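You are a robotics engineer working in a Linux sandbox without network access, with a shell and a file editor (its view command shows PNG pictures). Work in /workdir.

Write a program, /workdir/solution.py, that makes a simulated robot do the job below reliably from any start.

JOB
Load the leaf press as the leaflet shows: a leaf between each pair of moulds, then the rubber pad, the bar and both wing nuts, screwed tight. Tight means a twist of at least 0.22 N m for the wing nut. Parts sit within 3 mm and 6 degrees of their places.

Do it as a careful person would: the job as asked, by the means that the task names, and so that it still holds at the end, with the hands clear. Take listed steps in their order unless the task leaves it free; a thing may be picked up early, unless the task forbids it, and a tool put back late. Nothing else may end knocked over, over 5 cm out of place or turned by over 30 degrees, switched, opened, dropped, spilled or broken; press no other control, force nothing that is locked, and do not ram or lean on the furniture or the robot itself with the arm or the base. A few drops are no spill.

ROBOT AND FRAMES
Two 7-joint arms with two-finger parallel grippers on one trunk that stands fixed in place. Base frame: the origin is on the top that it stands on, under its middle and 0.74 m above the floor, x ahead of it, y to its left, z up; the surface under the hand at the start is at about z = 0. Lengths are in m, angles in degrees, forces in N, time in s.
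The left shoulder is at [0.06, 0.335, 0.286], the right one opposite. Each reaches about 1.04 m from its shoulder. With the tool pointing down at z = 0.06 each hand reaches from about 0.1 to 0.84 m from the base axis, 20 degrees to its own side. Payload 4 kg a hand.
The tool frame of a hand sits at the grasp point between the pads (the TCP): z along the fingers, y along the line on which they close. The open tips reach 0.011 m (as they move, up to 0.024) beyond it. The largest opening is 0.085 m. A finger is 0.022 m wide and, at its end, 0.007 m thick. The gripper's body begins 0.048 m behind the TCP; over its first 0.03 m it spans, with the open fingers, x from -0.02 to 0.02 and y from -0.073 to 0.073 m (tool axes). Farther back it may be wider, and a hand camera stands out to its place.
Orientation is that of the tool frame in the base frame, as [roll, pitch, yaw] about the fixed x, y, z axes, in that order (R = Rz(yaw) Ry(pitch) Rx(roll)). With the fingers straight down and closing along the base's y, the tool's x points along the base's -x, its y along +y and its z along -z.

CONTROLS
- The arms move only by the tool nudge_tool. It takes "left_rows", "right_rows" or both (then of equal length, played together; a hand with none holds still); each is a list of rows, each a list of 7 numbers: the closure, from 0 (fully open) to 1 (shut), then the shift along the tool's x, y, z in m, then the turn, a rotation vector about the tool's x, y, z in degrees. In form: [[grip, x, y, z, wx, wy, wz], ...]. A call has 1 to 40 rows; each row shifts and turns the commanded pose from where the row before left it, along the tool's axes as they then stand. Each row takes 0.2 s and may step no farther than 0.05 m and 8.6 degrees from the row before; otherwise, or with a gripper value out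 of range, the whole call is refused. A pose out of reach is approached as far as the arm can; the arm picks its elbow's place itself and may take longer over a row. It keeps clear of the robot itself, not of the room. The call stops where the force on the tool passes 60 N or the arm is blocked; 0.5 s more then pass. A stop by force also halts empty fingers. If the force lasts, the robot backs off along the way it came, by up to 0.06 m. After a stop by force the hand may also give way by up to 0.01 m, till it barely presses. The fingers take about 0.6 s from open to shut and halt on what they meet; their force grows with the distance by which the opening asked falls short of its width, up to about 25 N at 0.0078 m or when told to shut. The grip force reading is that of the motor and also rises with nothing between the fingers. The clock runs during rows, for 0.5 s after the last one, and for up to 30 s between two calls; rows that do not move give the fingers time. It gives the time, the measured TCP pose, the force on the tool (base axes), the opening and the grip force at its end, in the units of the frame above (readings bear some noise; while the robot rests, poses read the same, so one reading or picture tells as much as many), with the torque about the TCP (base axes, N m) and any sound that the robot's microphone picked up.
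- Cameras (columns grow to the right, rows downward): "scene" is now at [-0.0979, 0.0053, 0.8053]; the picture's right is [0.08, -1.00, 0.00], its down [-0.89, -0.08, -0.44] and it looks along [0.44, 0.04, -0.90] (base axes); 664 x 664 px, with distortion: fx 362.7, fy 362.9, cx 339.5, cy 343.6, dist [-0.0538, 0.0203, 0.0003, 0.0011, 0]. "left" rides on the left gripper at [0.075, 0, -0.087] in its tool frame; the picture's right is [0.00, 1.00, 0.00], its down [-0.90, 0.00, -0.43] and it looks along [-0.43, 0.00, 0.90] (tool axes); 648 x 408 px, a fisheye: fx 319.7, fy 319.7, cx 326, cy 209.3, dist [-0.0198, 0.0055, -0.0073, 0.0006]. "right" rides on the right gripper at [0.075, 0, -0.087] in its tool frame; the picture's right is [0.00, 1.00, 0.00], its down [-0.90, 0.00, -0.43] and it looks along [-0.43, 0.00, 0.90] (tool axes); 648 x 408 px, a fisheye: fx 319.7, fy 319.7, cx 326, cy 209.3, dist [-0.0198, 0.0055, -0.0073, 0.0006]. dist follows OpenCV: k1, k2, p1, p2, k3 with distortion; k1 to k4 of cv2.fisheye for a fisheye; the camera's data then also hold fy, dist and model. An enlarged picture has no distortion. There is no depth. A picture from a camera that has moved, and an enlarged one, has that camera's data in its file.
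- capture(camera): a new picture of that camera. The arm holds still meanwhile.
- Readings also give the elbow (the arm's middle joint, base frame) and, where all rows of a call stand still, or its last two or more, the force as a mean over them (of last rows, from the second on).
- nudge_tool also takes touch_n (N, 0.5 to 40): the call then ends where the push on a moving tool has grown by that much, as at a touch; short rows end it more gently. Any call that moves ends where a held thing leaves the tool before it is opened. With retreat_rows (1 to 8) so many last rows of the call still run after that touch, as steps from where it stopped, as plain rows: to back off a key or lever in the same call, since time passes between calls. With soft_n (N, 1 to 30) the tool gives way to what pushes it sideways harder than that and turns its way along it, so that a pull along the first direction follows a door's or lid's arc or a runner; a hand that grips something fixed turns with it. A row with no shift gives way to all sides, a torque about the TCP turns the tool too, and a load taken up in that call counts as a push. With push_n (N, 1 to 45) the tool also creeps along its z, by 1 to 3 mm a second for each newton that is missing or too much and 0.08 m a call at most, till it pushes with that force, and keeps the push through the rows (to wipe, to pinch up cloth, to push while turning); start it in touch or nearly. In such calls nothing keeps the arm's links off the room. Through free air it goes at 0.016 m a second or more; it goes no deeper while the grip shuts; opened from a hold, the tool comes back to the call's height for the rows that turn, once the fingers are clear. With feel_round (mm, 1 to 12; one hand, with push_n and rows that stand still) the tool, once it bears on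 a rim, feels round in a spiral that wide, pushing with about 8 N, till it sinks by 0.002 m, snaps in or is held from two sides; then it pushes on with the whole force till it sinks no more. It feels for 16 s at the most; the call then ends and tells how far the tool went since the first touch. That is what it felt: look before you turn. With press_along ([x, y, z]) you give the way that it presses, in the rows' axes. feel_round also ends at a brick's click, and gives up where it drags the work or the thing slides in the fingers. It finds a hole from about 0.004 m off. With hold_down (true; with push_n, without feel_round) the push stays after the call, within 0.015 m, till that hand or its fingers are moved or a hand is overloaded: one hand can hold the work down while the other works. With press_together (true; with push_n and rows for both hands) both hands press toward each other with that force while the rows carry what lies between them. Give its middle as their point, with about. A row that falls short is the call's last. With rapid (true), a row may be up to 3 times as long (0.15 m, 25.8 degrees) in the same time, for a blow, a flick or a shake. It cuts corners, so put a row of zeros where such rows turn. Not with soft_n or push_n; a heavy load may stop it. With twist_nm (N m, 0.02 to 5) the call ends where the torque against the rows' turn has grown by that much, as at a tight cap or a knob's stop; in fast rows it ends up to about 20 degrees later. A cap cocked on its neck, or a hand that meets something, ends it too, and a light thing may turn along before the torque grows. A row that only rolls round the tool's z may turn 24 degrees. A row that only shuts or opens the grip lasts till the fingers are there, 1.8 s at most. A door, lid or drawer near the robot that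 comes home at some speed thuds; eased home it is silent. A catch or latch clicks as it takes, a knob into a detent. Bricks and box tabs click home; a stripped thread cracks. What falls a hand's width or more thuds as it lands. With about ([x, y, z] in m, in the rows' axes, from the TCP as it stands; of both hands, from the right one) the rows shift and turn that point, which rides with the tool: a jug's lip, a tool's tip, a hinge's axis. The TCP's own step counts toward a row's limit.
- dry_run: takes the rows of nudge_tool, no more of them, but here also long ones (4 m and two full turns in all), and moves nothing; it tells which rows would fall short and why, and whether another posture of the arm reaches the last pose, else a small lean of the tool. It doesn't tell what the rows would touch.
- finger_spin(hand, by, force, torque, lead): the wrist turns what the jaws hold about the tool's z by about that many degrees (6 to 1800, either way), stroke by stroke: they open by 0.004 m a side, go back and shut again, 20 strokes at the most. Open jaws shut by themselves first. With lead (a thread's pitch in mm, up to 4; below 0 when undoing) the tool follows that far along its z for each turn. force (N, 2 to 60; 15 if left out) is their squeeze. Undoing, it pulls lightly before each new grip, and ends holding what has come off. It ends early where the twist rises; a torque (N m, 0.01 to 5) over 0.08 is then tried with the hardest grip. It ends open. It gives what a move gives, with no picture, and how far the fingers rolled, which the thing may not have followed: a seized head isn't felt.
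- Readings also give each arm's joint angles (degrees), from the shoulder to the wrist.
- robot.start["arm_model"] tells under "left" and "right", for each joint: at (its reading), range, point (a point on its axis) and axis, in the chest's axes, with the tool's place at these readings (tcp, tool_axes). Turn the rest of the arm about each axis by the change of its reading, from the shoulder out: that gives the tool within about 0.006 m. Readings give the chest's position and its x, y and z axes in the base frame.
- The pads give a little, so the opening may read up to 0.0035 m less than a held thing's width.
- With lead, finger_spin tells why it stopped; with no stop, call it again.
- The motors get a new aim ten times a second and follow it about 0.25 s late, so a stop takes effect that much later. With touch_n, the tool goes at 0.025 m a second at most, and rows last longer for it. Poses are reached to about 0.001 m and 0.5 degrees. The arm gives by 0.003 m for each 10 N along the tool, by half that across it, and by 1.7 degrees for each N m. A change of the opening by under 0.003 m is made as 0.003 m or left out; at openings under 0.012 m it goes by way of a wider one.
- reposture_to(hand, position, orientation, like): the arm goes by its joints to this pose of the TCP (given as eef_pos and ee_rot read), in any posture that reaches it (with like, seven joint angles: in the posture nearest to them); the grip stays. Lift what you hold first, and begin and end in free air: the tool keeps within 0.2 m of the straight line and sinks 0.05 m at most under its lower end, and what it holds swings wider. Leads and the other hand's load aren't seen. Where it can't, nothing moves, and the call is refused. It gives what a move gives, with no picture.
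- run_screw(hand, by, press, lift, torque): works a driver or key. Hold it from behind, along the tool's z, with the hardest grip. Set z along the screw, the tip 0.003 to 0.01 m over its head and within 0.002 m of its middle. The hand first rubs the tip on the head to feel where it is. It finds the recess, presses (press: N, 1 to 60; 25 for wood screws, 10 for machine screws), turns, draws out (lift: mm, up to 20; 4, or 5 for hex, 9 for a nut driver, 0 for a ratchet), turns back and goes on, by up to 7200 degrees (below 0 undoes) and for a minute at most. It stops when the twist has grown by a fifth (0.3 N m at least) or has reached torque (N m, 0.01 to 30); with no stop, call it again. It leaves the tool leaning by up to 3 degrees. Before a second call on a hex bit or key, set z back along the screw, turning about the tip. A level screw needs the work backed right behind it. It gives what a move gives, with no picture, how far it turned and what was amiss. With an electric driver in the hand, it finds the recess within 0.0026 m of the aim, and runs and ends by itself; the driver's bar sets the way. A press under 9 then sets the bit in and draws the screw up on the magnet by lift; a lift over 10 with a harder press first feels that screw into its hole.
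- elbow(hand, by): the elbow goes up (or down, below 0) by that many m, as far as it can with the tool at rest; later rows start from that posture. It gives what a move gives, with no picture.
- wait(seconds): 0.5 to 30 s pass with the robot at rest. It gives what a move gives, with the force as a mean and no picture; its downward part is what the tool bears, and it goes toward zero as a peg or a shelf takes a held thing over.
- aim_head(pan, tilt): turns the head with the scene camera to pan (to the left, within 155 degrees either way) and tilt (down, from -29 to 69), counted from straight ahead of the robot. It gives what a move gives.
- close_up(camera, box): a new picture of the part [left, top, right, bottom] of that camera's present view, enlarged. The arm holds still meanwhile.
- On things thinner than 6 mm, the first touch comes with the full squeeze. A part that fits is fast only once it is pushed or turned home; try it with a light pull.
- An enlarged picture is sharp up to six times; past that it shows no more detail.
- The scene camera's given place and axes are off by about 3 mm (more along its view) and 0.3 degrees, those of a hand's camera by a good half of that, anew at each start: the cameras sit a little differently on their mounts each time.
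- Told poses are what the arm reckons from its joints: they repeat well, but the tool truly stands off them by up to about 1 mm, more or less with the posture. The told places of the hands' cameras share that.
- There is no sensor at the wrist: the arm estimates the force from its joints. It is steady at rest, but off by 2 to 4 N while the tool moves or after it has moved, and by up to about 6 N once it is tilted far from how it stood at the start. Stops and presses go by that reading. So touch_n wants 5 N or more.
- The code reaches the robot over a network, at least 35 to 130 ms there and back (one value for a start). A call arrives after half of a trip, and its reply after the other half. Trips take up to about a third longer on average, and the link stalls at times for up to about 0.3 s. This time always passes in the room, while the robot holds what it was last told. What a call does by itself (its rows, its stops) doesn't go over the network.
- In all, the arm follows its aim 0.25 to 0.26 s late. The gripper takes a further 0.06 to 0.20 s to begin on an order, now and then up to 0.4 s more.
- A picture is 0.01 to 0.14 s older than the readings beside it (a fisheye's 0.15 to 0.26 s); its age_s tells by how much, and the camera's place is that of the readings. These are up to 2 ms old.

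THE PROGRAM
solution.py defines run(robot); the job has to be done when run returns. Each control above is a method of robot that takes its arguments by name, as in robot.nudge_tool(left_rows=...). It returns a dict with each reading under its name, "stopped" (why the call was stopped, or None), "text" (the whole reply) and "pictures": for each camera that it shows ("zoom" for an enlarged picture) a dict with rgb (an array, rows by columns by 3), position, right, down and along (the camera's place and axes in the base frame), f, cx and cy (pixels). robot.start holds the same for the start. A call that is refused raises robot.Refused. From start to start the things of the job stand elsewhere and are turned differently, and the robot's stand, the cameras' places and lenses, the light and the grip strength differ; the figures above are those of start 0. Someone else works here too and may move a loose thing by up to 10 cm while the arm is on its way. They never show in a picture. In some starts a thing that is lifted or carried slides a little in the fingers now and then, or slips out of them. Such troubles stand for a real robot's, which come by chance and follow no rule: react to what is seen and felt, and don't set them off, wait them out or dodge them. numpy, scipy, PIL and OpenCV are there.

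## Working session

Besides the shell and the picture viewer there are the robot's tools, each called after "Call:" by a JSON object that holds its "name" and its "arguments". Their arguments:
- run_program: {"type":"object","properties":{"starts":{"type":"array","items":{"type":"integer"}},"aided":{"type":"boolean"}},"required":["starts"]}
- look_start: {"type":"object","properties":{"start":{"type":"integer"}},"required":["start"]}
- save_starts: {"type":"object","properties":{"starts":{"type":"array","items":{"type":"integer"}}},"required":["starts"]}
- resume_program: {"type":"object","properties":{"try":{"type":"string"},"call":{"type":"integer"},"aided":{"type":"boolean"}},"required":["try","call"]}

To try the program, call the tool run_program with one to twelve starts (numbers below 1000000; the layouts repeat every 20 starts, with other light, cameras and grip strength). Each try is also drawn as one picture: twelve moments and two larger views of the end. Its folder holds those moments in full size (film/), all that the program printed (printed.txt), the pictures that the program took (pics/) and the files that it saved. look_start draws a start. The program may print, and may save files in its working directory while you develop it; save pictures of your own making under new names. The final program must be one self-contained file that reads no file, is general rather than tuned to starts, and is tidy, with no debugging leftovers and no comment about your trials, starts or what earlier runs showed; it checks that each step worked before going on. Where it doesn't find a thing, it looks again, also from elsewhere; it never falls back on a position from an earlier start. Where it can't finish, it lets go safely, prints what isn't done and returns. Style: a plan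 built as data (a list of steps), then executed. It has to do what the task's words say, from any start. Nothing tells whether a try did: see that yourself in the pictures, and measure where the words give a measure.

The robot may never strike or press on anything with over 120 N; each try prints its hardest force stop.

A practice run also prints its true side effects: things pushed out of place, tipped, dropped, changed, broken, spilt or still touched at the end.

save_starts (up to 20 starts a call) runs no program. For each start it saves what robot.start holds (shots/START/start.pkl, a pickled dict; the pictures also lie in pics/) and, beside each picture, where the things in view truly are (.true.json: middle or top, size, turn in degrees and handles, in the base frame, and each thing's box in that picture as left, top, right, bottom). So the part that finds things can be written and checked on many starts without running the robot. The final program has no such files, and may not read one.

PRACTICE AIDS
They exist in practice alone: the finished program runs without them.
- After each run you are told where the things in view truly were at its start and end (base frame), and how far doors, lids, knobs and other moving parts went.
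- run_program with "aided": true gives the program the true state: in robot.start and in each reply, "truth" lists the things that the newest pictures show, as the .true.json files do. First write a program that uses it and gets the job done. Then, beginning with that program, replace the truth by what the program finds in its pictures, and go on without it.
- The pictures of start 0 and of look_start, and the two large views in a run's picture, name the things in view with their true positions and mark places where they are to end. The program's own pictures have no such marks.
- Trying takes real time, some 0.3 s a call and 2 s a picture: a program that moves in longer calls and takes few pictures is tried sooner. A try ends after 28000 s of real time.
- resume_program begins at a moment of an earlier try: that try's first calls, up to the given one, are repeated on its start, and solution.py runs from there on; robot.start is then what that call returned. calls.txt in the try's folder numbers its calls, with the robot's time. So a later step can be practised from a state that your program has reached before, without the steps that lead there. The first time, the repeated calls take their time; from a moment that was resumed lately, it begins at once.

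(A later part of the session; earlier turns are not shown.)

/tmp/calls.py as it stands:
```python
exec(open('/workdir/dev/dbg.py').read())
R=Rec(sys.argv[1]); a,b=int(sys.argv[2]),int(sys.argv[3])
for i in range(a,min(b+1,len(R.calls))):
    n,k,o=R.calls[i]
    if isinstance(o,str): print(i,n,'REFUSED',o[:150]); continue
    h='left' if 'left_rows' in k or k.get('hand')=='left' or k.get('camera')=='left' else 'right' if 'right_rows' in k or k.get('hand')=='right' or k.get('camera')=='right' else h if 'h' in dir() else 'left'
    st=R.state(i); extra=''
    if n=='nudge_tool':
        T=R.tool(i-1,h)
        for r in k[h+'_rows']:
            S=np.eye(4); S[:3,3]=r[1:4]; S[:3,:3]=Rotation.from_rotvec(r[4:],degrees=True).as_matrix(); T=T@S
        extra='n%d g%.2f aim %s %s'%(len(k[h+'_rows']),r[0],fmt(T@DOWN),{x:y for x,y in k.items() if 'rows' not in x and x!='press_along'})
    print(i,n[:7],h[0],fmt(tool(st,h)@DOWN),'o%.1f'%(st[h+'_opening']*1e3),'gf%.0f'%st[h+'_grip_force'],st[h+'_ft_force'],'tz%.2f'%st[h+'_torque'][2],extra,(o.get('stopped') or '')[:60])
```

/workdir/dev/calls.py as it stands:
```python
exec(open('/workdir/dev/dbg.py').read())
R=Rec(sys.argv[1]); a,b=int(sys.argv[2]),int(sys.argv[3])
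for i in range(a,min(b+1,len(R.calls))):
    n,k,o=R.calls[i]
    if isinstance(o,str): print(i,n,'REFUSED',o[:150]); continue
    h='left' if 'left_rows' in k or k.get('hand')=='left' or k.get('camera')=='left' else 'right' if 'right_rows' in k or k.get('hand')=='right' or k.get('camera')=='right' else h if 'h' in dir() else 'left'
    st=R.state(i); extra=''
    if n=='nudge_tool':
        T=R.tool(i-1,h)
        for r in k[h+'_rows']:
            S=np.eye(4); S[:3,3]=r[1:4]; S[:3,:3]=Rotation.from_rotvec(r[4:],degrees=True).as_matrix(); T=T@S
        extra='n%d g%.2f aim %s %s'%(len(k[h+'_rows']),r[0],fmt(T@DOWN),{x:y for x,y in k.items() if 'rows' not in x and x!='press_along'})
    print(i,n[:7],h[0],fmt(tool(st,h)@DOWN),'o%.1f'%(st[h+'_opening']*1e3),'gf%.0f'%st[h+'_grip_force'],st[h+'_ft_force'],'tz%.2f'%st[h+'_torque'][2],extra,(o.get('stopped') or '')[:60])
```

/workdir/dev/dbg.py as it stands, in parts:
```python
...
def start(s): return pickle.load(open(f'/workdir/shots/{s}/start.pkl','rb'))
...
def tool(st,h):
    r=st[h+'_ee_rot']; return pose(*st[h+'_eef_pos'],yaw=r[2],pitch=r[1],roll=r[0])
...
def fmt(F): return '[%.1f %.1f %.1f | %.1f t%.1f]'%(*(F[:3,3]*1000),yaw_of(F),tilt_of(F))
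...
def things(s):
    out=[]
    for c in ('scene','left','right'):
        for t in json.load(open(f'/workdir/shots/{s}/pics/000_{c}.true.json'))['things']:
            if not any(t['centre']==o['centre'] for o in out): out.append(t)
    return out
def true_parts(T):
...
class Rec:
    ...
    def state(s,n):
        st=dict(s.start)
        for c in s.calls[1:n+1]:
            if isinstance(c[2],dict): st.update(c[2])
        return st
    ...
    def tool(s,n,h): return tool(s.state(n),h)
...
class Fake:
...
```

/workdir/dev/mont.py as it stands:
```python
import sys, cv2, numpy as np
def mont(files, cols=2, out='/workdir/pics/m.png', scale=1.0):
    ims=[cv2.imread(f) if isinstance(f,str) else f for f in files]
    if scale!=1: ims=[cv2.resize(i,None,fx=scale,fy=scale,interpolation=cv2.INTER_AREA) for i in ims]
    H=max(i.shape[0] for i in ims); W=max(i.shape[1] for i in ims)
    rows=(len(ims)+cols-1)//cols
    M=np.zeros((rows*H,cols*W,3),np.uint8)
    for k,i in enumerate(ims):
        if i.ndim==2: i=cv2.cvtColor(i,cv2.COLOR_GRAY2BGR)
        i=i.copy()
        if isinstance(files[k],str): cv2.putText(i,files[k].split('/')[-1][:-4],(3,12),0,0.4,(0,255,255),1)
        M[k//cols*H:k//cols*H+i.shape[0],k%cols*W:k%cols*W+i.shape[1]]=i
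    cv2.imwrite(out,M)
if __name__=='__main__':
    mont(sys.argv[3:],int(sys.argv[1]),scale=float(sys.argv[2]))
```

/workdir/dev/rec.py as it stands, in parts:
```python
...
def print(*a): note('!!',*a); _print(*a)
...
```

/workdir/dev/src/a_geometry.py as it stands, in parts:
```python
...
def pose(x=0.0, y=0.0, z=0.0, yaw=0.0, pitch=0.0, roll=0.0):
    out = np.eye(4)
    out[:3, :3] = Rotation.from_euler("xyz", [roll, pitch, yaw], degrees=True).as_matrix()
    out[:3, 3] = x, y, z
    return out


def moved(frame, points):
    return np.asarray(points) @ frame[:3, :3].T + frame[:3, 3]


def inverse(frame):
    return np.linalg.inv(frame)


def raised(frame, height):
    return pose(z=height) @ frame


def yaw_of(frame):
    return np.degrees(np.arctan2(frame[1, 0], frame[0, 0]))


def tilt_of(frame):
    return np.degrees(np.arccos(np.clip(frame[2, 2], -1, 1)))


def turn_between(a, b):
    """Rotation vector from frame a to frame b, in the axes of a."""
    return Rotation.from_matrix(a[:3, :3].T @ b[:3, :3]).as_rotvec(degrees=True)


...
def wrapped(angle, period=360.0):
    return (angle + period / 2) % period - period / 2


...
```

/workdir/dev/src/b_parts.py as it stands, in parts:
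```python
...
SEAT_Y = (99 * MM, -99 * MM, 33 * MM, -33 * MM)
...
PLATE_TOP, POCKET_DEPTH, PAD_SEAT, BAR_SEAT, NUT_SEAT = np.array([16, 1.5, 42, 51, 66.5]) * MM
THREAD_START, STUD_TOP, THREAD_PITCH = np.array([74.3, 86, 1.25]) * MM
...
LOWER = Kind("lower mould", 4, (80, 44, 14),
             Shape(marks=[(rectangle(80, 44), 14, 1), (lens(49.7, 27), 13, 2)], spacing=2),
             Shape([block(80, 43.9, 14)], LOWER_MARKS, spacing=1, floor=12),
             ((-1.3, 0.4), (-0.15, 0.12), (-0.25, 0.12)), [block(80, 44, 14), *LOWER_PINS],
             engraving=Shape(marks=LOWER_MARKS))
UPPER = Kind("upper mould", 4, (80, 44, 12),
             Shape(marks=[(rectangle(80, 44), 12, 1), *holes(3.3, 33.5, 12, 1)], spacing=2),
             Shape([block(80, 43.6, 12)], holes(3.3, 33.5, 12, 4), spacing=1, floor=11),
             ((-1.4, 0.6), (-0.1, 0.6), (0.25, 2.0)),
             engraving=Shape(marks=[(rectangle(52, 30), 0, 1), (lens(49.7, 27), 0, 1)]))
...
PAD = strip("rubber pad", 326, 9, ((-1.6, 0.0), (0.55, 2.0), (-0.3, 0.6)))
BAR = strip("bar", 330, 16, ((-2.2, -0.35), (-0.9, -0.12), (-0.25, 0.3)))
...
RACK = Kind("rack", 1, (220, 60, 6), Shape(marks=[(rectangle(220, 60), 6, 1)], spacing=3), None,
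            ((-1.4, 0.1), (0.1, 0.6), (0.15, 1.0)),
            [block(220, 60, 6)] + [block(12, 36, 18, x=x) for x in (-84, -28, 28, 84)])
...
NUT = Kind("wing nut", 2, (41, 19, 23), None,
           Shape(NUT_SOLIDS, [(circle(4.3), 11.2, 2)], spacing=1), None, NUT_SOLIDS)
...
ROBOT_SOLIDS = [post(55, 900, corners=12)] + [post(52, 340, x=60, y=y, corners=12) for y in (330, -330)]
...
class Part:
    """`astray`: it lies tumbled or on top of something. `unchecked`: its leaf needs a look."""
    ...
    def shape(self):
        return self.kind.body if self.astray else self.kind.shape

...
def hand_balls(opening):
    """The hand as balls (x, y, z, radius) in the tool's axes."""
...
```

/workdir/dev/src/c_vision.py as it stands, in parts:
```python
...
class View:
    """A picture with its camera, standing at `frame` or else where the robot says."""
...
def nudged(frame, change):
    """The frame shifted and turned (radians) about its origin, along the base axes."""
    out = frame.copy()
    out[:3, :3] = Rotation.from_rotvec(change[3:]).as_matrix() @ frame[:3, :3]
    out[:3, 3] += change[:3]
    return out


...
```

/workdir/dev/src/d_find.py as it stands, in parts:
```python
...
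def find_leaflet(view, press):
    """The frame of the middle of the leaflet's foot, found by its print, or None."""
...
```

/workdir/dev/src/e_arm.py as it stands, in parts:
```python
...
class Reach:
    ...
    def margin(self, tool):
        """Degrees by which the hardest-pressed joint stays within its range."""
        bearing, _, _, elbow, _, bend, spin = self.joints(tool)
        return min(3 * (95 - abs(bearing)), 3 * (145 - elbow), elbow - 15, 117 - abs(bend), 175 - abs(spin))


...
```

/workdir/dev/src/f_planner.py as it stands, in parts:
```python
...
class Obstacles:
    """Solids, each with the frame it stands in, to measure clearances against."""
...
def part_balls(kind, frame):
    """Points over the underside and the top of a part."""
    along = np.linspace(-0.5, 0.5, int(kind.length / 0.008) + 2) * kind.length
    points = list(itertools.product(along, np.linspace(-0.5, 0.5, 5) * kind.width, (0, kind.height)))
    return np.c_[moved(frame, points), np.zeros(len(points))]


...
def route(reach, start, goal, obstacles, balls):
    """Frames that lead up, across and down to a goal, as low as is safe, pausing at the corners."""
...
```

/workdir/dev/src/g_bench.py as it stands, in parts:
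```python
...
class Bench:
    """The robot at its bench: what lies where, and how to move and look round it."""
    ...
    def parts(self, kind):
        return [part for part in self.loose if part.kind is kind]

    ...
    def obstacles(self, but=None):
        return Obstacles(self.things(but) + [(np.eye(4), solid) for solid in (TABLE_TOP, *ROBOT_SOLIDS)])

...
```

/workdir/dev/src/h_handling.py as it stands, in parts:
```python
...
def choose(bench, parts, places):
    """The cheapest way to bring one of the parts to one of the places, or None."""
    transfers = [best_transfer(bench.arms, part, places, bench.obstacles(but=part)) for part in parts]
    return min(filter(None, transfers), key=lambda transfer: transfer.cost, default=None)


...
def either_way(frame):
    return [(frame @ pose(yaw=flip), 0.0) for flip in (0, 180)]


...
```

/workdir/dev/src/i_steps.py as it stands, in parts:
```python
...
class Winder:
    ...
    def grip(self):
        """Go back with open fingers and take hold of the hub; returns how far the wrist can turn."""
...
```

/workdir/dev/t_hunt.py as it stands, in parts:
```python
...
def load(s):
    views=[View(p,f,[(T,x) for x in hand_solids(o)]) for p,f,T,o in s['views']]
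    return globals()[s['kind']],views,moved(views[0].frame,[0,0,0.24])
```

```bash
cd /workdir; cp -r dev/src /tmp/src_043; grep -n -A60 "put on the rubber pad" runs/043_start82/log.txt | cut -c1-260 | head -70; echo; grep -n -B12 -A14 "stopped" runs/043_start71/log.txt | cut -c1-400
```

```text
112:340 put on the rubber pad
113-340   left grip 40 lean 12 cost 2.0 [158.6 121.4 0.0 | 103.3 t0.0]
114-349   sighted [-0.0 -2.2 0.0 | 0.1 t0.0] 0.93
115-349   hole 0.4 0.85
116-354   sighted [-0.0 -0.3 0.0 | -0.3 t0.0] 0.11
117:354 !! put on the rubber pad: the rubber pad is no longer where it was
118-370   speck [ 336.27 -293.37   10.  ] [330.4 -299.0 9.6 | 94.4 t90.0] 0.82
119-371   speck [ 459.04 -212.02   10.  ] [466.5 -217.4 0.0 | -168.1 t0.0] 0.83
120-371   rack [430.9 333.2 0.0 | 89.9 t0.0]
121-371   rubber pad [85.8 64.3 0.0 | 111.2 t0.0]
122-371   bar [395.6 37.0 0.0 | 84.3 t0.0]
123-371   wing nut [330.4 -299.0 9.6 | 94.4 t90.0] [466.5 -217.4 0.0 | -168.1 t0.0]
124:371 put on the rubber pad
125-371   right grip 40 lean 24 cost 8.4 [85.8 64.3 0.0 | 111.2 t0.0]
126-374   sighted [-1.3 -2.1 0.0 | 0.0 t0.0] 0.97
127-374   hole 0.0 0.92
128-381   sighted [-0.0 0.4 0.0 | -0.1 t0.0] 0.97
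129-385   stopped: stopped in row 21 (right hand): the held thing left the tool; the commanded pose is now the measured one
130:385 !! put on the rubber pad: the right hand was stopped on its way
131-401   speck [ 336.27 -293.37   10.  ] [330.4 -299.0 9.6 | 94.4 t90.0] 0.82
132-402   speck [ 459.04 -212.02   10.  ] [466.5 -217.4 0.0 | -168.1 t0.0] 0.84
133-402   rack [430.9 333.2 0.0 | 89.9 t0.0]
134-402   rubber pad
135-402   bar [395.6 37.0 0.0 | 84.3 t0.0]
136-402   wing nut [330.4 -299.0 9.6 | 94.4 t90.0] [466.5 -217.4 0.0 | -168.1 t0.0]
137:402 put on the rubber pad
138:456 !! put on the rubber pad: no rubber pad is to be found
139-470   speck [ 336.27 -293.37   10.  ] [330.4 -299.0 9.6 | 94.5 t90.0] 0.81
140-471   speck [ 456.04 -212.02   10.  ] [466.5 -217.4 0.0 | -168.0 t0.0] 0.83
141-471   rack [430.9 333.2 0.0 | 89.9 t0.0]
142-471   rubber pad
143-471   bar [395.6 37.0 0.0 | 84.3 t0.0]
144-471   wing nut [330.4 -299.0 9.6 | 94.5 t90.0] [466.5 -217.4 0.0 | -168.0 t0.0]
145:471 put on the rubber pad
146:523 !! put on the rubber pad: no rubber pad is to be found
147-537   speck [ 336.27 -293.37   10.  ] [330.4 -299.0 9.6 | 94.5 t90.0] 0.82
148-538   speck [ 459.04 -212.02   10.  ] [466.5 -217.4 0.0 | -168.1 t0.0] 0.85
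149-538   rack [430.9 333.2 0.0 | 89.9 t0.0]
150-538   rubber pad
151-538   bar [395.6 37.0 0.0 | 84.3 t0.0]
152-538   wing nut [330.4 -299.0 9.6 | 94.5 t90.0] [466.5 -217.4 0.0 | -168.1 t0.0]
153:538 put on the rubber pad
154:590 !! put on the rubber pad: no rubber pad is to be found
155-604   speck [ 336.27 -293.37   10.  ] [330.4 -299.0 9.6 | 94.5 t90.0] 0.82
156-605   speck [ 456.04 -212.02   10.  ] [466.5 -217.4 0.0 | -168.1 t0.0] 0.84
157-605   rack [430.9 333.2 0.0 | 89.9 t0.0]
158-605   rubber pad
159-605   bar [395.7 37.0 0.0 | 84.3 t0.0]
160-605   wing nut [330.4 -299.0 9.6 | 94.5 t90.0] [466.5 -217.4 0.0 | -168.1 t0.0]
161:605 put on the rubber pad
162:657 !! put on the rubber pad: no rubber pad is to be found
163-671   speck [ 336.27 -293.37   10.  ] [330.4 -299.0 9.6 | 94.5 t90.0] 0.83
164-672   speck [ 459.04 -212.02   10.  ] [466.5 -217.4 0.0 | -168.1 t0.0] 0.84
165-672   rack [430.9 333.2 0.0 | 89.9 t0.0]
166-672   rubber pad
167-672   bar [395.6 37.0 0.0 | 84.3 t0.0]
168-672   wing nut [330.4 -299.0 9.6 | 94.5 t90.0] [466.5 -217.4 0.0 | -168.1 t0.0]
169:672 put on the rubber pad
170:724 !! put on the rubber pad: no rubber pad is to be found
171-738   speck [ 336.27 -293.37   10.  ] [330.4 -299.0 9.6 | 94.5 t90.0] 0.81
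172-739   speck [ 459.04 -212.02   10.  ] [466.5 -217.4 0.0 | -168.1 t0.0] 0.85
173-739   rack [430.9 333.2 0.0 | 89.9 t0.0]
174-739   rubber pad
175-739   bar [395.6 37.0 0.0 | 84.3 t0.0]
176-739   wing nut [330.4 -299.0 9.6 | 94.5 t90.0] [466.5 -217.4 0.0 | -168.1 t0.0]
177:739 put on the rubber pad
178:791 !! put on the rubber pad: no rubber pad is to be found
179-805   speck [ 336.27 -293.37   10.  ] [330.4 -299.0 9.6 | 94.5 t90.0] 0.82
180-806   speck [ 459.04 -212.02   10.  ] [466.5 -217.4 0.0 | -168.2 t0.0] 0.86
181-806   rack [430.9 333.2 0.0 | 89.9 t0.0]

41- 84 seat lower mould 3
42- 84   left grip 44 lean 24 cost 3.6 [229.6 263.7 0.0 | 12.8 t0.0]
43- 87   sighted [-1.7 -0.4 0.0 | -0.0 t0.0] 0.86
44- 92   sighted [-0.2 0.1 0.0 | -0.2 t0.0] 0.89
45- 98   in hand [0.3 -0.1 0.1 | 0.2 t0.0] [0.01 0.03 0.23] 0.90 [0.5 -0.1 0.2 | 0.2 t0.0] 0.88
46-106   lowered True [-0.86 -0.07  0.09] [-0.9, -0.4, -0.9]
47-110   placed [-1.1 0.0 -0.2 | 0.1 t0.3] corner 0.1 0.91
48-110 seat lower mould 4
49-110   left grip 44 lean 34 cost 5.0 [186.2 363.3 0.0 | 175.1 t0.0]
50-113   sighted [1.6 0.3 0.0 | 0.4 t0.0] 0.86
51-120   sighted [0.4 -0.1 0.0 | -0.0 t0.0] 0.86
52-124   SOUND heard: thud
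53:124   stopped: stopped in row 5 (left hand): the held thing left the tool; the commanded pose is now the measured one
54:124 !! seat lower mould 4: the left hand was stopped on its way
55-140   speck [ 415.59 -353.88   10.  ] [416.2 -368.4 9.6 | 179.9 t90.0] 0.89
56-141   speck [ 565.71 -225.02   10.  ] [578.7 -232.2 0.0 | 159.8 t0.0] 0.82
57-141   lower mould
58-141   upper mould [210.1 -251.9 0.0 | 21.4 t0.0] [202.3 -156.6 0.0 | -1.5 t0.0] [390.3 -299.6 0.0 | -1.2 t0.0] [340.8 -220.7 0.0 | 22.6 t0.0]
59-141   leaf [479.1 364.0 18.0 | -3.0 t0.0] [477.3 307.7 18.0 | -3.9 t0.0] [473.0 195.3 18.0 | 177.8 t0.0] [475.5 251.2 18.0 | 177.6 t0.0]
60-141   rack [478.4 279.7 0.0 | 89.0 t0.0]
61-141   rubber pad [201.8 50.7 0.0 | 97.0 t0.0]
62-141   bar [473.5 -37.1 0.0 | 91.7 t0.0]
63-141   wing nut [416.2 -368.4 9.6 | 179.9 t90.0] [578.7 -232.2 0.0 | 159.8 t0.0]
64-150   hunted [180.7 356.6 23.5 | -34.0 t89.6] floor 1.4 0.79
65-150   left grip 80 lean 45 cost 4.3 [180.7 357.1 22.0 | -34.0 t90.0]
66-156   sighted [0.3 0.0 -2.2 | 0.0 t0.1] 0.92
67-172   put down [-0.04  0.34 -1.3 ]
68-182   hunted [330.3 420.4 0.6 | 60.0 t0.6] floor 0.2 0.83
--
144-402 put on the rubber pad
145-402   left grip 40 lean 12 cost 1.5 [201.8 50.7 0.0 | 97.0 t0.0]
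146-411   sighted [-0.6 -1.3 0.0 | 0.0 t0.0] 0.93
147-411   hole 0.4 0.93
148-420   sighted [0.0 0.2 0.0 | -0.0 t0.0] 0.93
149-429   stud [ 0.   -0.01  0.  ] 0.71
150-432   in hand [-2.9 -0.2 -0.2 | 0.1 t0.1] [0.   0.06 0.06] 0.96 [0.0 -0.2 -0.1 | 0.1 t0.0] 0.97
151-433   hole -0.4 0.88
152-438   wiggled False [ 0.36 -1.27 -6.23] [-2.3, 0.5, -2.8]
153-441   in hand [2.9 -0.0 -0.1 | -0.0 t0.0] [-0.   -0.02 -0.01] 0.97 [0.0 -0.0 -0.1 | -0.0 t0.0] 0.97
154-441   ends [-10.92 -12.47] [-1.5, -2.1, -3.0]
155-442   lowered True [ 0.   0.2 20.7] [-1.2, 1.2, -1.5]
156:443   felt stopped in row 2 (left hand): it sank and bears again, or is held from two sides; the commanded pose is now the measured one [-1.2  1.8 -1.3] [-1.6, -0.1, 2.7]
157-447   placed [3.0 -1.3 -0.3 | -0.2 t0.4] corner 0.7 0.94
158-447 put on the bar
159-447   right grip 40 lean 0 cost 0.8 [473.5 -37.1 0.0 | 91.7 t0.0]
160-454   sighted [-0.3 -0.5 0.0 | 0.2 t0.0] 0.98
161-454   hole 0.0 0.91
162-459   sighted [-0.0 0.4 0.0 | 0.0 t0.0] 0.95
163-467   stud [0.   0.53 0.  ] 0.76
164-470   in hand [-0.1 -0.2 -2.8 | -0.2 t0.1] [ 0.    0.1  -0.19] 0.95 [-0.0 -0.2 -2.7 | -0.2 t0.0] 0.94
165-471   hole 0.4 0.98
166-473   wiggled False [ 0.8  -1.11 -6.07] [-2.2, 3.1, -5.3]
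167-476   in hand [3.0 -0.0 -0.1 | -0.1 t0.0] [-0.   -0.04 -0.08] 0.94 [-0.0 -0.0 -0.1 | -0.1 t0.0] 0.94
168-476   ends [-11.88 -11.88] [-0.5, 0.3, -5.2]
169-477   lowered True [-0.3   0.5  11.62] [-0.7, 0.6, -5.0]
170:478   felt stopped in row 2 (right hand): it sank and bears again, or is held from two sides; the commanded pose is now the measured one [ 0.6   0.6  -0.58] [-0.5, -0.3, -6.0]
171-482   placed [1.3 1.1 -0.2 | -0.1 t0.0] corner -0.1 0.97
172-482 put on the left wing nut
173-487   sighted [-0.0 0.0 0.0 | 0.0 t0.0] 0.89
174-487   right grip 18 lean 12 cost 1.3 [581.6 -230.8 0.0 | 159.0 t0.0]
175-490   sighted [0.8 -0.6 0.0 | 0.3 t0.0] 0.90
176-499   sighted [0.3 -0.1 0.0 | 0.1 t0.0] 0.90
177-506   in hand [-4.7 2.0 2.3 | -0.3 t0.3] [ 0.1   0.23 -0.33] 0.89 [-4.6 1.9 2.2 | -0.2 t0.0] 0.89
178-509   lowered False [0.22 0.27 0.61] [-1.0, -3.1, 6.7]
179-512 run down the left wing nut
180-519   nut on stud [337.2 171.9 74.3 | 0.5 t0.0] [-0.9 0.3 0.0 | 0.5 t0.0] 0.95
181-531   turned 98 False [338.4 172.5 96.1 | -119.5 t180.0] [0.9, 2.6, 5.2] 0.06 0.0176
182-536   turned 180 False [338.2 172.1 95.5 | -119.6 t179.9] [0.4, 2.4, 4.1] 0.05 0.0176
183-542   turned 180 False [337.8 172.1 95.6 | -119.7 t179.5] [0.0, -0.2, 7.0] -0.15 0.0176
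184-552   turned 180 False [338.2 172.3 96.2 | -119.8 t179.8] [1.6, -1.2, -1.0] 0.18 0.0176
```

View /workdir/runs/043_start82/film.png

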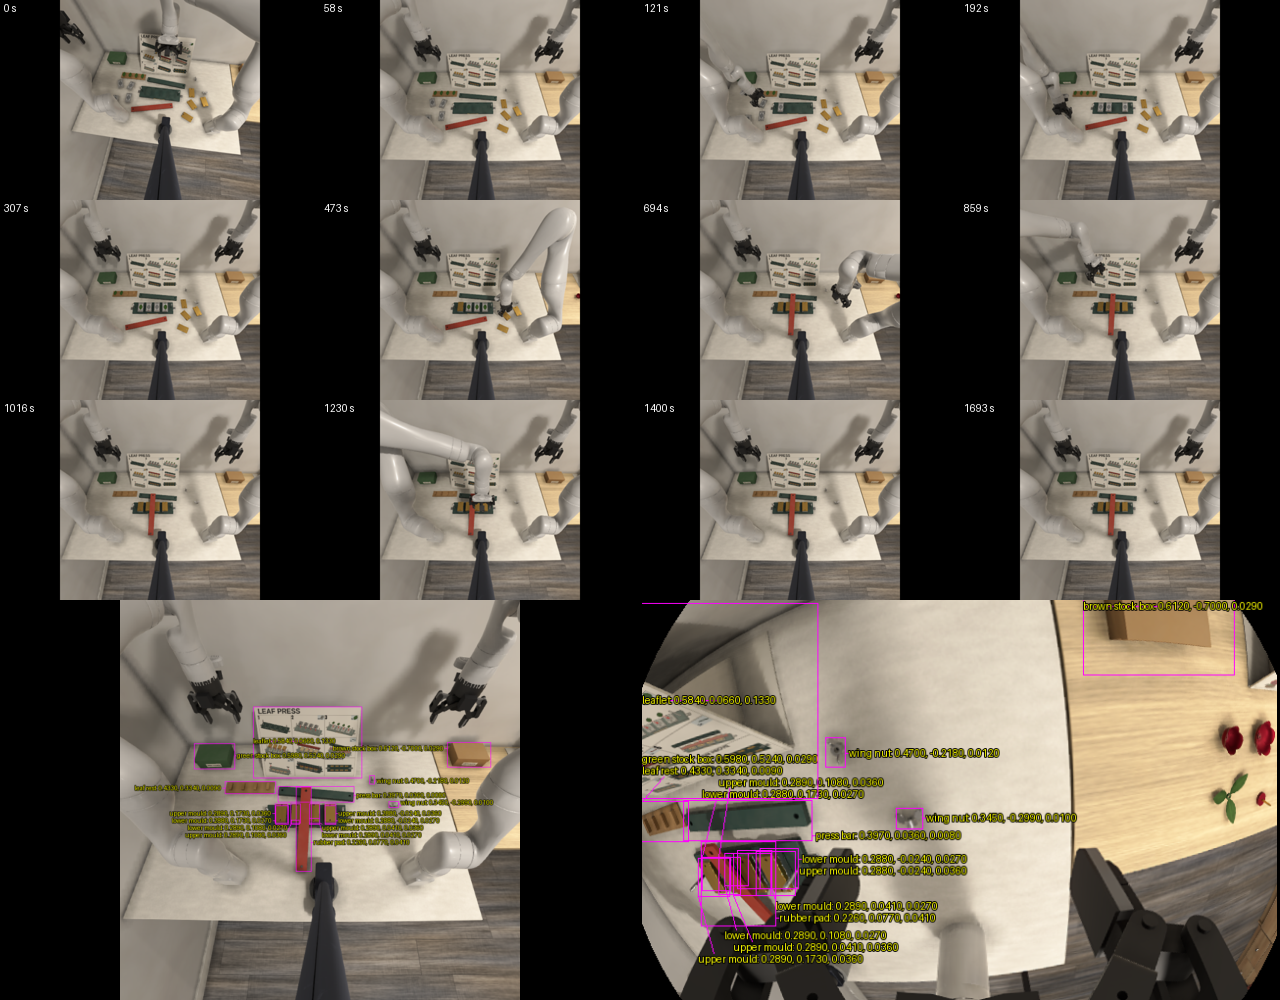

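```bash
cd /workdir; python3 dev/calls.py 043_start82 371 388 | cut -c1-330; cat > /tmp/a.py <<'EOF'
exec(open('/workdir/dev/dbg.py').read())
R=Rec('043_start82')
n=385
st=R.state(n-1); T=tool(st,'right'); print(fmt(T), st['right_opening'], st['right_joint angles'])
rows=R.calls[n][1]['right_rows']
pad=pose(0.0845,0.0625,0,111.2); T0=R.tool(382,'right'); H=inverse(T0)@pad
for i,r in enumerate(rows):
    D=np.eye(4); D[:3,3]=r[1:4]; D[:3,:3]=Rotation.from_rotvec(r[4:],degrees=True).as_matrix(); T=T@D
    P=T@H
    print(i+1,fmt(T),'pad',fmt(P),'ends',moved(P,[[0.163,0,0],[-0.163,0,0]]).ravel()*1000)
print(R.calls[n][2]['text'][:1200])
EOF
python3 /tmp/a.py
```

```text
371 close_u l [480.2 329.3 336.0 | 179.7 t0.1] o85.1 gf0 [-0.9, -0.9, 1.0] tz0.03  
372 nudge_t r [81.5 72.4 145.3 | 111.3 t24.2] o52.4 gf0 [-0.3, -1.1, 1.2] tz0.04 n35 g0.39 aim [82.4 73.0 146.1 | 111.2 t24.0] {} 
373 wait r [81.5 72.3 145.8 | 111.4 t24.1] o52.4 gf0 [-0.5, -0.9, 1.0] tz0.04  
374 capture r [81.5 72.3 145.8 | 111.4 t24.1] o52.4 gf0 [-0.5, -0.9, 1.0] tz0.04  
375 nudge_t r [85.8 72.9 50.1 | 111.4 t24.2] o52.4 gf0 [-0.5, -2.6, 0.5] tz0.37 n7 g0.39 aim [84.8 72.5 51.1 | 111.2 t24.0] {} 
376 nudge_t r [84.6 73.3 51.7 | 111.1 t23.9] o52.4 gf0 [0.0, -1.2, -0.3] tz0.17 n1 g0.39 aim [85.1 72.7 50.8 | 111.3 t24.1] {} 
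377 nudge_t r [84.6 71.8 51.0 | 111.1 t24.0] o52.4 gf0 [0.7, -2.0, 0.3] tz-0.04 n1 g0.39 aim [84.8 72.8 51.3 | 111.2 t24.0] {} 
378 nudge_t r [84.8 72.9 50.9 | 111.3 t23.8] o52.4 gf0 [-1.1, -1.6, 0.4] tz0.07 n1 g0.39 aim [84.8 72.3 51.0 | 111.2 t24.0] {} 
379 nudge_t r [84.7 71.9 25.5 | 111.1 t24.1] o52.4 gf0 [0.3, -2.4, 0.3] tz0.15 n7 g0.39 aim [84.8 72.5 26.1 | 111.2 t24.0] {'touch_n': 8} 
380 wait r [85.2 71.9 25.6 | 111.1 t24.1] o52.4 gf0 [0.4, -2.4, 0.4] tz0.14  
381 capture r [85.2 71.9 25.6 | 111.1 t24.1] o52.4 gf0 [0.4, -2.4, 0.4] tz0.14  
382 nudge_t r [84.9 71.9 25.7 | 111.2 t24.1] o38.9 gf22 [-0.6, -2.3, 0.8] tz0.06 n2 g0.67 aim [85.2 71.9 25.6 | 111.1 t24.1] {} 
383 nudge_t r [85.3 72.2 61.2 | 111.1 t24.1] o38.9 gf22 [-0.8, -0.6, -0.9] tz0.05 n4 g0.67 aim [84.9 71.9 60.7 | 111.2 t24.1] {} 
384 wait r [85.3 72.2 60.9 | 111.1 t24.1] o38.9 gf22 [-0.8, -0.7, -0.7] tz0.08  
385 nudge_t r [197.4 78.8 136.1 | -154.2 t6.3] o28.3 gf0 [-0.2, -1.1, -0.5] tz-0.15 n33 g0.67 aim [287.2 66.3 141.7 | -89.8 t24.1] {} stopped in row 21 (right hand): the held thing left the tool
386 nudge_t l [480.2 329.3 335.9 | 179.7 t0.1] o85.1 gf0 [-1.0, -1.0, 1.0] tz0.04 n2 g0.00 aim [480.1 329.4 336.0 | 179.7 t0.1] {} 
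387 nudge_t l [480.2 329.3 336.0 | 179.7 t0.1] o85.1 gf0 [-1.0, -0.9, 1.0] tz0.03 n2 g0.00 aim [480.2 329.3 335.9 | 179.7 t0.1] {} 
388 wait l [480.2 329.3 335.9 | 179.7 t0.1] o85.1 gf0 [-1.0, -0.9, 1.0] tz0.04  
[85.3 72.2 60.9 | -68.9 t155.9] 0.0389 [97.9, 46.9, 9.6, 90.6, 1.7, 65.5, -159.8]
1 [85.3 72.2 94.5 | -68.9 t155.9] pad [85.0 62.8 68.8 | 111.2 t0.2] ends [ 26.08 214.82  68.79 143.87 -89.16  68.79]
2 [85.3 72.2 128.1 | -68.9 t155.9] pad [85.0 62.8 102.4 | 111.2 t0.2] ends [ 26.08 214.82 102.39 143.87 -89.16 102.39]
3 [85.3 72.2 161.7 | -68.9 t155.9] pad [85.0 62.8 136.0 | 111.2 t0.2] ends [ 26.08 214.82 135.99 143.87 -89.16 135.99]
4 [85.3 72.2 161.7 | -68.9 t155.9] pad [85.0 62.8 136.0 | 111.2 t0.2] ends [ 26.08 214.82 135.99 143.87 -89.16 135.99]
5 [91.9 72.6 158.0 | -62.3 t157.6] pad [90.8 63.4 132.3 | 116.4 t3.5] ends [ 18.46 209.41 137.75 163.08 -82.55 126.81]
6 [98.5 73.1 154.6 | -56.0 t159.3] pad [96.7 64.1 128.9 | 121.5 t7.0] ends [ 11.69 202.67 140.81 181.63 -74.5  116.9 ]
7 [105.1 73.6 151.5 | -50.0 t161.1] pad [102.7 64.8 125.7 | 126.7 t10.4] ends [  5.94 194.6  144.91 199.36 -64.99 106.5 ]
8 [111.7 74.2 148.6 | -44.1 t162.8] pad [108.8 65.6 122.8 | 131.9 t13.4] ends [  1.38 185.2  149.79 216.13 -54.07  95.87]
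9 [118.4 74.7 146.1 | -38.4 t164.4] pad [115.0 66.4 120.2 | 137.2 t16.3] ends [ -1.86 174.52 155.17 231.83 -41.76  85.27]
10 [125.2 75.3 143.8 | -32.7 t166.1] pad [121.4 67.2 117.9 | 142.7 t18.9] ends [ -3.67 162.61 160.78 246.38 -28.16  74.98]
11 [131.9 75.9 141.7 | -27.1 t167.8] pad [127.9 68.1 115.8 | 148.3 t21.2] ends [ -3.95 149.58 166.35 259.7  -13.35  65.27]
12 [138.8 76.4 140.0 | -21.5 t169.4] pad [134.5 69.0 114.0 | 154.1 t23.2] ends [ -2.66 135.53 171.62 271.75   2.52  56.38]
13 [145.7 76.9 138.6 | -15.8 t171.0] pad [141.4 70.0 112.5 | 160.3 t24.9] ends [  0.24 120.61 176.36 282.51  19.3   48.56]
14 [152.8 77.4 137.4 | -10.0 t172.5] pad [148.4 70.9 111.2 | 166.6 t26.3] ends [  4.78 104.98 180.38 291.97  36.8   42.  ]
15 [159.9 77.9 136.5 | -4.2 t173.8] pad [155.5 71.8 110.2 | 173.3 t27.4] ends [ 10.96  88.83 183.5  300.13  54.83  36.88]
16 [167.1 78.2 136.0 | 1.7 t174.9] pad [162.9 72.8 109.5 | -179.8 t28.1] ends [ 18.76  72.36 185.6  307.02  73.16  33.34]
17 [174.4 78.5 135.7 | 7.7 t175.5] pad [170.4 73.7 109.0 | -172.8 t28.4] ends [ 28.15  55.78 186.59 312.64  91.55  31.47]
18 [181.9 78.7 135.7 | 13.6 t175.5] pad [178.1 74.5 108.9 | -165.8 t28.4] ends [ 39.11  39.31 186.44 317.06 109.77  31.33]
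19 [189.4 78.8 136.0 | 19.6 t174.9] pad [185.9 75.4 109.0 | -158.8 t28.1] ends [ 51.59  23.16 185.14 320.29 127.56  32.91]
20 [197.0 78.8 136.5 | 25.5 t173.8] pad [194.0 76.1 109.5 | -151.9 t27.4] ends [ 65.52   7.55 182.76 322.4  144.69  36.19]
21 [204.8 78.6 137.4 | 31.3 t172.5] pad [202.1 76.8 110.2 | -145.3 t26.4] ends [ 80.86  -7.32 179.38 323.43 160.92  41.07]
22 [212.6 78.3 138.6 | 37.1 t171.0] pad [210.5 77.4 111.3 | -138.9 t25.0] ends [ 97.53 -21.27 175.16 323.44 176.02  47.43]
23 [220.6 77.8 140.0 | 42.8 t169.4] pad [219.0 77.8 112.7 | -132.8 t23.3] ends [115.46 -34.13 170.26 322.5  189.81  55.11]
24 [228.7 77.2 141.7 | 48.4 t167.8] pad [227.6 78.2 114.4 | -126.9 t21.3] ends [134.56 -45.77 164.9  320.67 202.1   63.91]
25 [236.8 76.3 143.8 | 54.0 t166.1] pad [236.4 78.3 116.5 | -121.3 t19.0] ends [154.73 -56.07 159.32 318.02 212.75  73.61]
26 [245.0 75.3 146.1 | 59.7 t164.4] pad [245.3 78.3 118.9 | -115.8 t16.4] ends [175.87 -64.97 153.77 314.64 221.64  83.95]
27 [253.4 74.0 148.6 | 65.4 t162.8] pad [254.2 78.1 121.6 | -110.5 t13.6] ends [197.87 -72.42 148.52 310.62 228.69  94.67]
28 [261.7 72.4 151.5 | 71.3 t161.1] pad [263.3 77.7 124.7 | -105.3 t10.5] ends [220.58 -78.41 143.85 306.06 233.84 105.51]
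29 [270.2 70.7 154.6 | 77.3 t159.3] pad [272.5 77.1 128.1 | -100.1 t7.2] ends [243.87 -82.97 140.04 301.07 237.08 116.18]
30 [278.7 68.6 158.0 | 83.6 t157.6] pad [281.7 76.1 131.9 | -95.0 t3.7] ends [267.57 -86.16 137.34 295.79 238.43 126.43]
31 [287.2 66.3 161.7 | 90.2 t155.9] pad [290.9 74.9 136.0 | -89.8 t0.0] ends [291.5  -88.06 136.   290.36 237.94 136.  ]
32 [287.2 66.3 161.7 | 90.2 t155.9] pad [290.9 74.9 136.0 | -89.8 t0.0] ends [291.5  -88.06 136.   290.36 237.94 136.  ]
33 [287.2 66.3 141.7 | 90.2 t155.9] pad [290.9 74.9 116.0 | -89.8 t0.0] ends [291.5  -88.06 116.   290.36 237.94 116.  ]
time_s: 642.2
left_eef_pos: [0.4801, 0.3294, 0.336]
left_ee_rot: [-179.9, -0.1, -0.3]
left_ft_force: [-1.1, -0.9, 1.0]
left_torque: [0.05, -0.42, 0.03]
left_opening: 0.0851
left_grip_force: 0.0
left_joint angles: [-2.7, 15.1, -3.6, 83.4, 1.0, 81.4, -0.6]
left_elbow: [0.169, 0.3409, 0.692]
right_eef_pos: [0.1974, 0.0788, 0.1361]
right_ee_rot: [-174.4, 2.8, 25.8]
right_ft_force: [-0.2, -1.1, -0.5]
right_torque: [0.13, 0.14, -0.15]
right_opening: 0.0283
right_grip_force: 0.0
right_joint angles: [52.8, 29.1, -20.1, 105.5, 5.2, 45.1, -48.2]
right_elbow: [0.187, -0.172, 0.6549]
right joints allow a turn about the tool's z of: [180.0, -280.0]
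chest position: [0.0001, 0.0, 0.2858]
chest axes: [[1.0, 0.0, 0.0], [0.0, 1.0, 0.0], [0.0, 0.0, 1.0]]
head pan, tilt: [0.1, 62.0]
stopped in row 21 (right hand): the held thing left the tool; the commanded pose is now the measured one
```

```bash
cd /workdir
cat > dev/t_route.py <<'EOF'
exec(open('/workdir/dev/dbg.py').read())
from multiprocessing import Pool
PR=pickle.load(open('/workdir/dev/press.pkl','rb'))
def note(*a): pass
def bench_for(s):
    b=Bench(Fake(start(s))); b.press=PR[s] if np.shape(PR[s])==(4,4) else PR[s][0]
    T=things(s); b.loose=true_parts(T)
    b.leaflet=find_leaflet(View(start(s)['pictures']['scene']),b.press)
    if b.leaflet is None: b.leaflet=b.press@pose(x=0.21)
    return b
def one(s):
    rng=np.random.default_rng(s); out=[]
    b=bench_for(s); loose=list(b.loose)
    for kind,height in ((PAD,PAD_SEAT),(BAR,BAR_SEAT)):
        b.placed=[Part(k,b.press@pose(y=y,z=z)) for y in SEAT_Y for k,z in ((LOWER,0.016),(UPPER,0.030))]
        if kind is BAR: b.placed.append(Part(PAD,b.press@pose(z=PAD_SEAT,yaw=90)))
        b.loose=[p for p in loose if p.kind in (kind,BAR,NUT,RACK)]
        if not b.parts(kind): continue
        part=b.parts(kind)[0]; F0=part.frame.copy()
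        for trial in range(4):
            for _ in range(50):
                a=rng.uniform(0,6.28); d=rng.uniform(0.05,0.1)*(trial>0)
                part.frame=pose(d*np.cos(a),d*np.sin(a))@F0@pose(yaw=rng.uniform(-15,15)*(trial>0))
                ob=Obstacles(b.things(but=part)+[(np.eye(4),x) for x in ROBOT_SOLIDS])
                if ob.gaps([np.eye(4)],part_balls(kind,raised(part.frame,0.001))).min()>-0.002: break
            else: continue
            t=choose(b,[part],either_way(b.press@pose(z=height,yaw=90)))
            if not t: out.append((s,kind.name,fmt(part.frame),'NO GRIP')); continue
            H=inverse(t.grip.tool); ob=b.obstacles(but=part)
            balls=np.vstack([hand_balls(0.04),part_balls(kind,H)])
            t0=time.time()
            a=raised(t.pick,0.035); g=raised(t.place@t.grip.tool,STUD_TOP-height+0.03)
            path=route(t.arm.reach,a,g,ob,balls); dt=time.time()-t0
            fine=[]
            for p,q in zip(path[:-2],path[1:-1]):
                for u in (0,0.5): fine.append(nudged(p,u*np.r_[(q-p)[:3,3],np.radians(p[:3,:3]@turn_between(p,q))]))
            gaps=ob.gaps(fine,balls); g0=ob.gaps([a],balls)
            tilt=max(tilt_of(p@H) for p in path); margin=min(t.arm.reach.margin(p) for p in path)
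            k=np.argsort(gaps)[:2]
            out.append((s,kind.name,fmt(part.frame),t.arm.side,'cost %.1f turn %.0f tilt %.0f top %.0f margin %.0f %.1fs'%(t.cost,wrapped(yaw_of(t.place)-yaw_of(part.frame)),tilt,max(p[2,3] for p in path)*1000,margin,dt),'gap',(gaps[k]*1000).round(),'at start',(g0[k]*1000).round(),k-len(gaps),float(gaps.min())))
    return out
if __name__=='__main__':
    with Pool(2) as P: R=[x for o in P.imap(one,range(20)) for x in o]
    bad=[r for r in R if r[-1]=='NO GRIP' or r[-1]<0.012]
    for r in bad: print(*r[:-1] if r[-1]!='NO GRIP' else r)
    print(len(bad),'of',len(R),'turned over 90:',sum(abs(float(r[4].split()[3]))>90 for r in R if r[-1]!='NO GRIP'),'tilt>10:',sum(float(r[4].split()[5])>10 for r in R if r[-1]!='NO GRIP'))
EOF
time python3 dev/t_route.py
```

```text
0 rubber pad [117.1 -25.6 0.0 | -102.7 t0.0] right cost 4.9 turn 13 tilt 0 top 140 margin 47 7.2s gap [ 1. 31.] at start [  1. 162.] [ -3 -39]
1 rubber pad [169.1 26.5 0.0 | -90.9 t0.0] left cost 1.9 turn -179 tilt 10 top 142 margin 44 16.3s gap [ 8. 26.] at start [ 47. 162.] [ -3 -38]
1 bar [396.5 -115.5 0.0 | -93.3 t0.0] NO GRIP
2 rubber pad [116.9 55.8 0.0 | -87.5 t0.0] left cost 2.8 turn -2 tilt 0 top 142 margin 45 7.0s gap [ 3. 30.] at start [  3. 148.] [ -3 -39]
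2 rubber pad [94.0 48.1 0.0 | -71.5 t0.0] right cost 9.1 turn 162 tilt 43 top 232 margin 7 18.1s gap [2. 2.] at start [  8. 101.] [-3 -9]
2 bar [302.7 29.6 0.0 | -87.7 t0.0] NO GRIP
2 bar [357.1 123.6 0.0 | -96.9 t0.0] NO GRIP
3 rubber pad [128.5 -66.3 0.0 | -96.0 t0.0] right cost 1.9 turn -174 tilt 7 top 142 margin 53 9.0s gap [10. 27.] at start [ 18. 143.] [ -3 -39]
3 bar [535.5 -200.0 0.0 | -91.9 t0.0] NO GRIP
4 rubber pad [89.4 -104.8 0.0 | -110.7 t0.0] right cost 2.1 turn -160 tilt 6 top 142 margin 43 9.1s gap [-16.  16.] at start [11. 16.] [-3 -1]
4 rubber pad [100.0 -41.1 0.0 | -95.5 t0.0] NO GRIP
4 bar [401.3 -133.9 0.0 | -98.0 t0.0] NO GRIP
4 bar [394.7 -146.2 0.0 | -84.8 t0.0] NO GRIP
5 rubber pad [96.5 40.4 0.0 | -80.1 t0.0] NO GRIP
5 bar [413.6 -96.3 0.0 | -110.2 t0.0] NO GRIP
6 rubber pad [166.0 22.6 0.0 | -81.0 t0.0] left cost 1.9 turn 171 tilt 9 top 142 margin 44 15.0s gap [ 4. 26.] at start [ 47. 146.] [ -3 -38]
7 bar [418.3 -142.9 0.0 | -100.5 t0.0] NO GRIP
8 rubber pad [121.6 67.2 0.0 | -102.8 t0.0] left cost 4.4 turn 13 tilt 0 top 140 margin 40 5.6s gap [ 3. 31.] at start [  3. 160.] [ -3 -38]
8 rubber pad [123.5 49.3 0.0 | -98.3 t0.0] left cost 2.1 turn -172 tilt 9 top 142 margin 41 17.9s gap [-16.  26.] at start [  6. 130.] [ -3 -38]
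8 rubber pad [129.5 70.3 0.0 | -88.3 t0.0] left cost 1.9 turn 178 tilt 8 top 142 margin 52 11.1s gap [-16.  26.] at start [ 19. 124.] [ -3 -38]
8 bar [468.7 -9.8 0.0 | -95.2 t0.0] NO GRIP
8 bar [346.7 34.3 0.0 | -93.4 t0.0] NO GRIP
9 rubber pad [120.5 82.6 0.0 | -81.0 t0.0] left cost 1.9 turn 171 tilt 7 top 142 margin 53 15.5s gap [-6. 27.] at start [ 18. 172.] [ -3 -38]
9 rubber pad [162.6 136.9 0.0 | -74.6 t0.0] left cost 2.4 turn 164 tilt 8 top 142 margin 46 11.7s gap [ 7. 27.] at start [ 7. 84.] [-2 -3]
9 bar [519.7 -81.4 0.0 | -84.8 t0.0] NO GRIP
9 bar [358.4 -49.1 0.0 | -103.3 t0.0] NO GRIP
9 bar [394.1 41.6 0.0 | -91.7 t0.0] NO GRIP
10 rubber pad [151.4 -61.3 0.0 | -73.2 t0.0] right cost 1.9 turn 163 tilt 10 top 142 margin 49 13.4s gap [ 8. 26.] at start [ 18. 198.] [ -3 -39]
10 rubber pad [108.0 -16.0 0.0 | -61.2 t0.0] left cost 3.0 turn 151 tilt 10 top 142 margin 45 11.9s gap [-40.  22.] at start [ 12. 108.] [ -3 -38]
10 bar [521.1 53.2 0.0 | -89.2 t0.0] NO GRIP
10 bar [394.3 -27.3 0.0 | -87.5 t0.0] NO GRIP
10 bar [407.4 -61.1 0.0 | -75.6 t0.0] NO GRIP
11 bar [425.0 26.5 0.0 | -95.9 t0.0] NO GRIP
13 bar [404.9 -164.2 0.0 | -100.5 t0.0] NO GRIP
14 rubber pad [149.5 -12.3 0.0 | -109.1 t0.0] right cost 1.9 turn -161 tilt 7 top 142 margin 49 11.2s gap [-10.  27.] at start [ 38. 113.] [ -3 -39]
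14 bar [525.8 -27.9 0.0 | -82.1 t0.0] NO GRIP
14 bar [522.1 -65.0 0.0 | -83.4 t0.0] NO GRIP
15 bar [392.8 1.4 0.0 | -76.0 t0.0] NO GRIP
17 rubber pad [152.0 51.0 0.0 | -106.0 t0.0] left cost 1.9 turn -164 tilt 10 top 142 margin 51 13.5s gap [ 2. 26.] at start [ 23. 121.] [ -3 -38]
17 rubber pad [111.0 95.8 0.0 | -109.4 t0.0] right cost 11.5 turn -161 tilt 0 top 140 margin 8 14.4s gap [-44.  31.] at start [ -1. 117.] [ -3 -39]
17 rubber pad [158.9 133.6 0.0 | -101.2 t0.0] left cost 2.8 turn -169 tilt 10 top 142 margin 42 4.1s gap [10. 26.] at start [ 40. 164.] [ -3 -38]
17 bar [313.1 -9.1 0.0 | -82.7 t0.0] NO GRIP
17 bar [373.2 34.4 0.0 | -88.7 t0.0] NO GRIP
18 bar [414.6 -182.1 0.0 | -91.5 t0.0] NO GRIP
18 bar [419.5 -96.0 0.0 | -96.1 t0.0] NO GRIP
19 bar [531.5 -151.6 0.0 | -84.6 t0.0] NO GRIP
19 bar [412.5 -146.9 0.0 | -99.0 t0.0] NO GRIP
47 of 160 turned over 90: 100 tilt>10: 4
real	4m47.504s
user	9m24.935s
sys	0m3.427s
```

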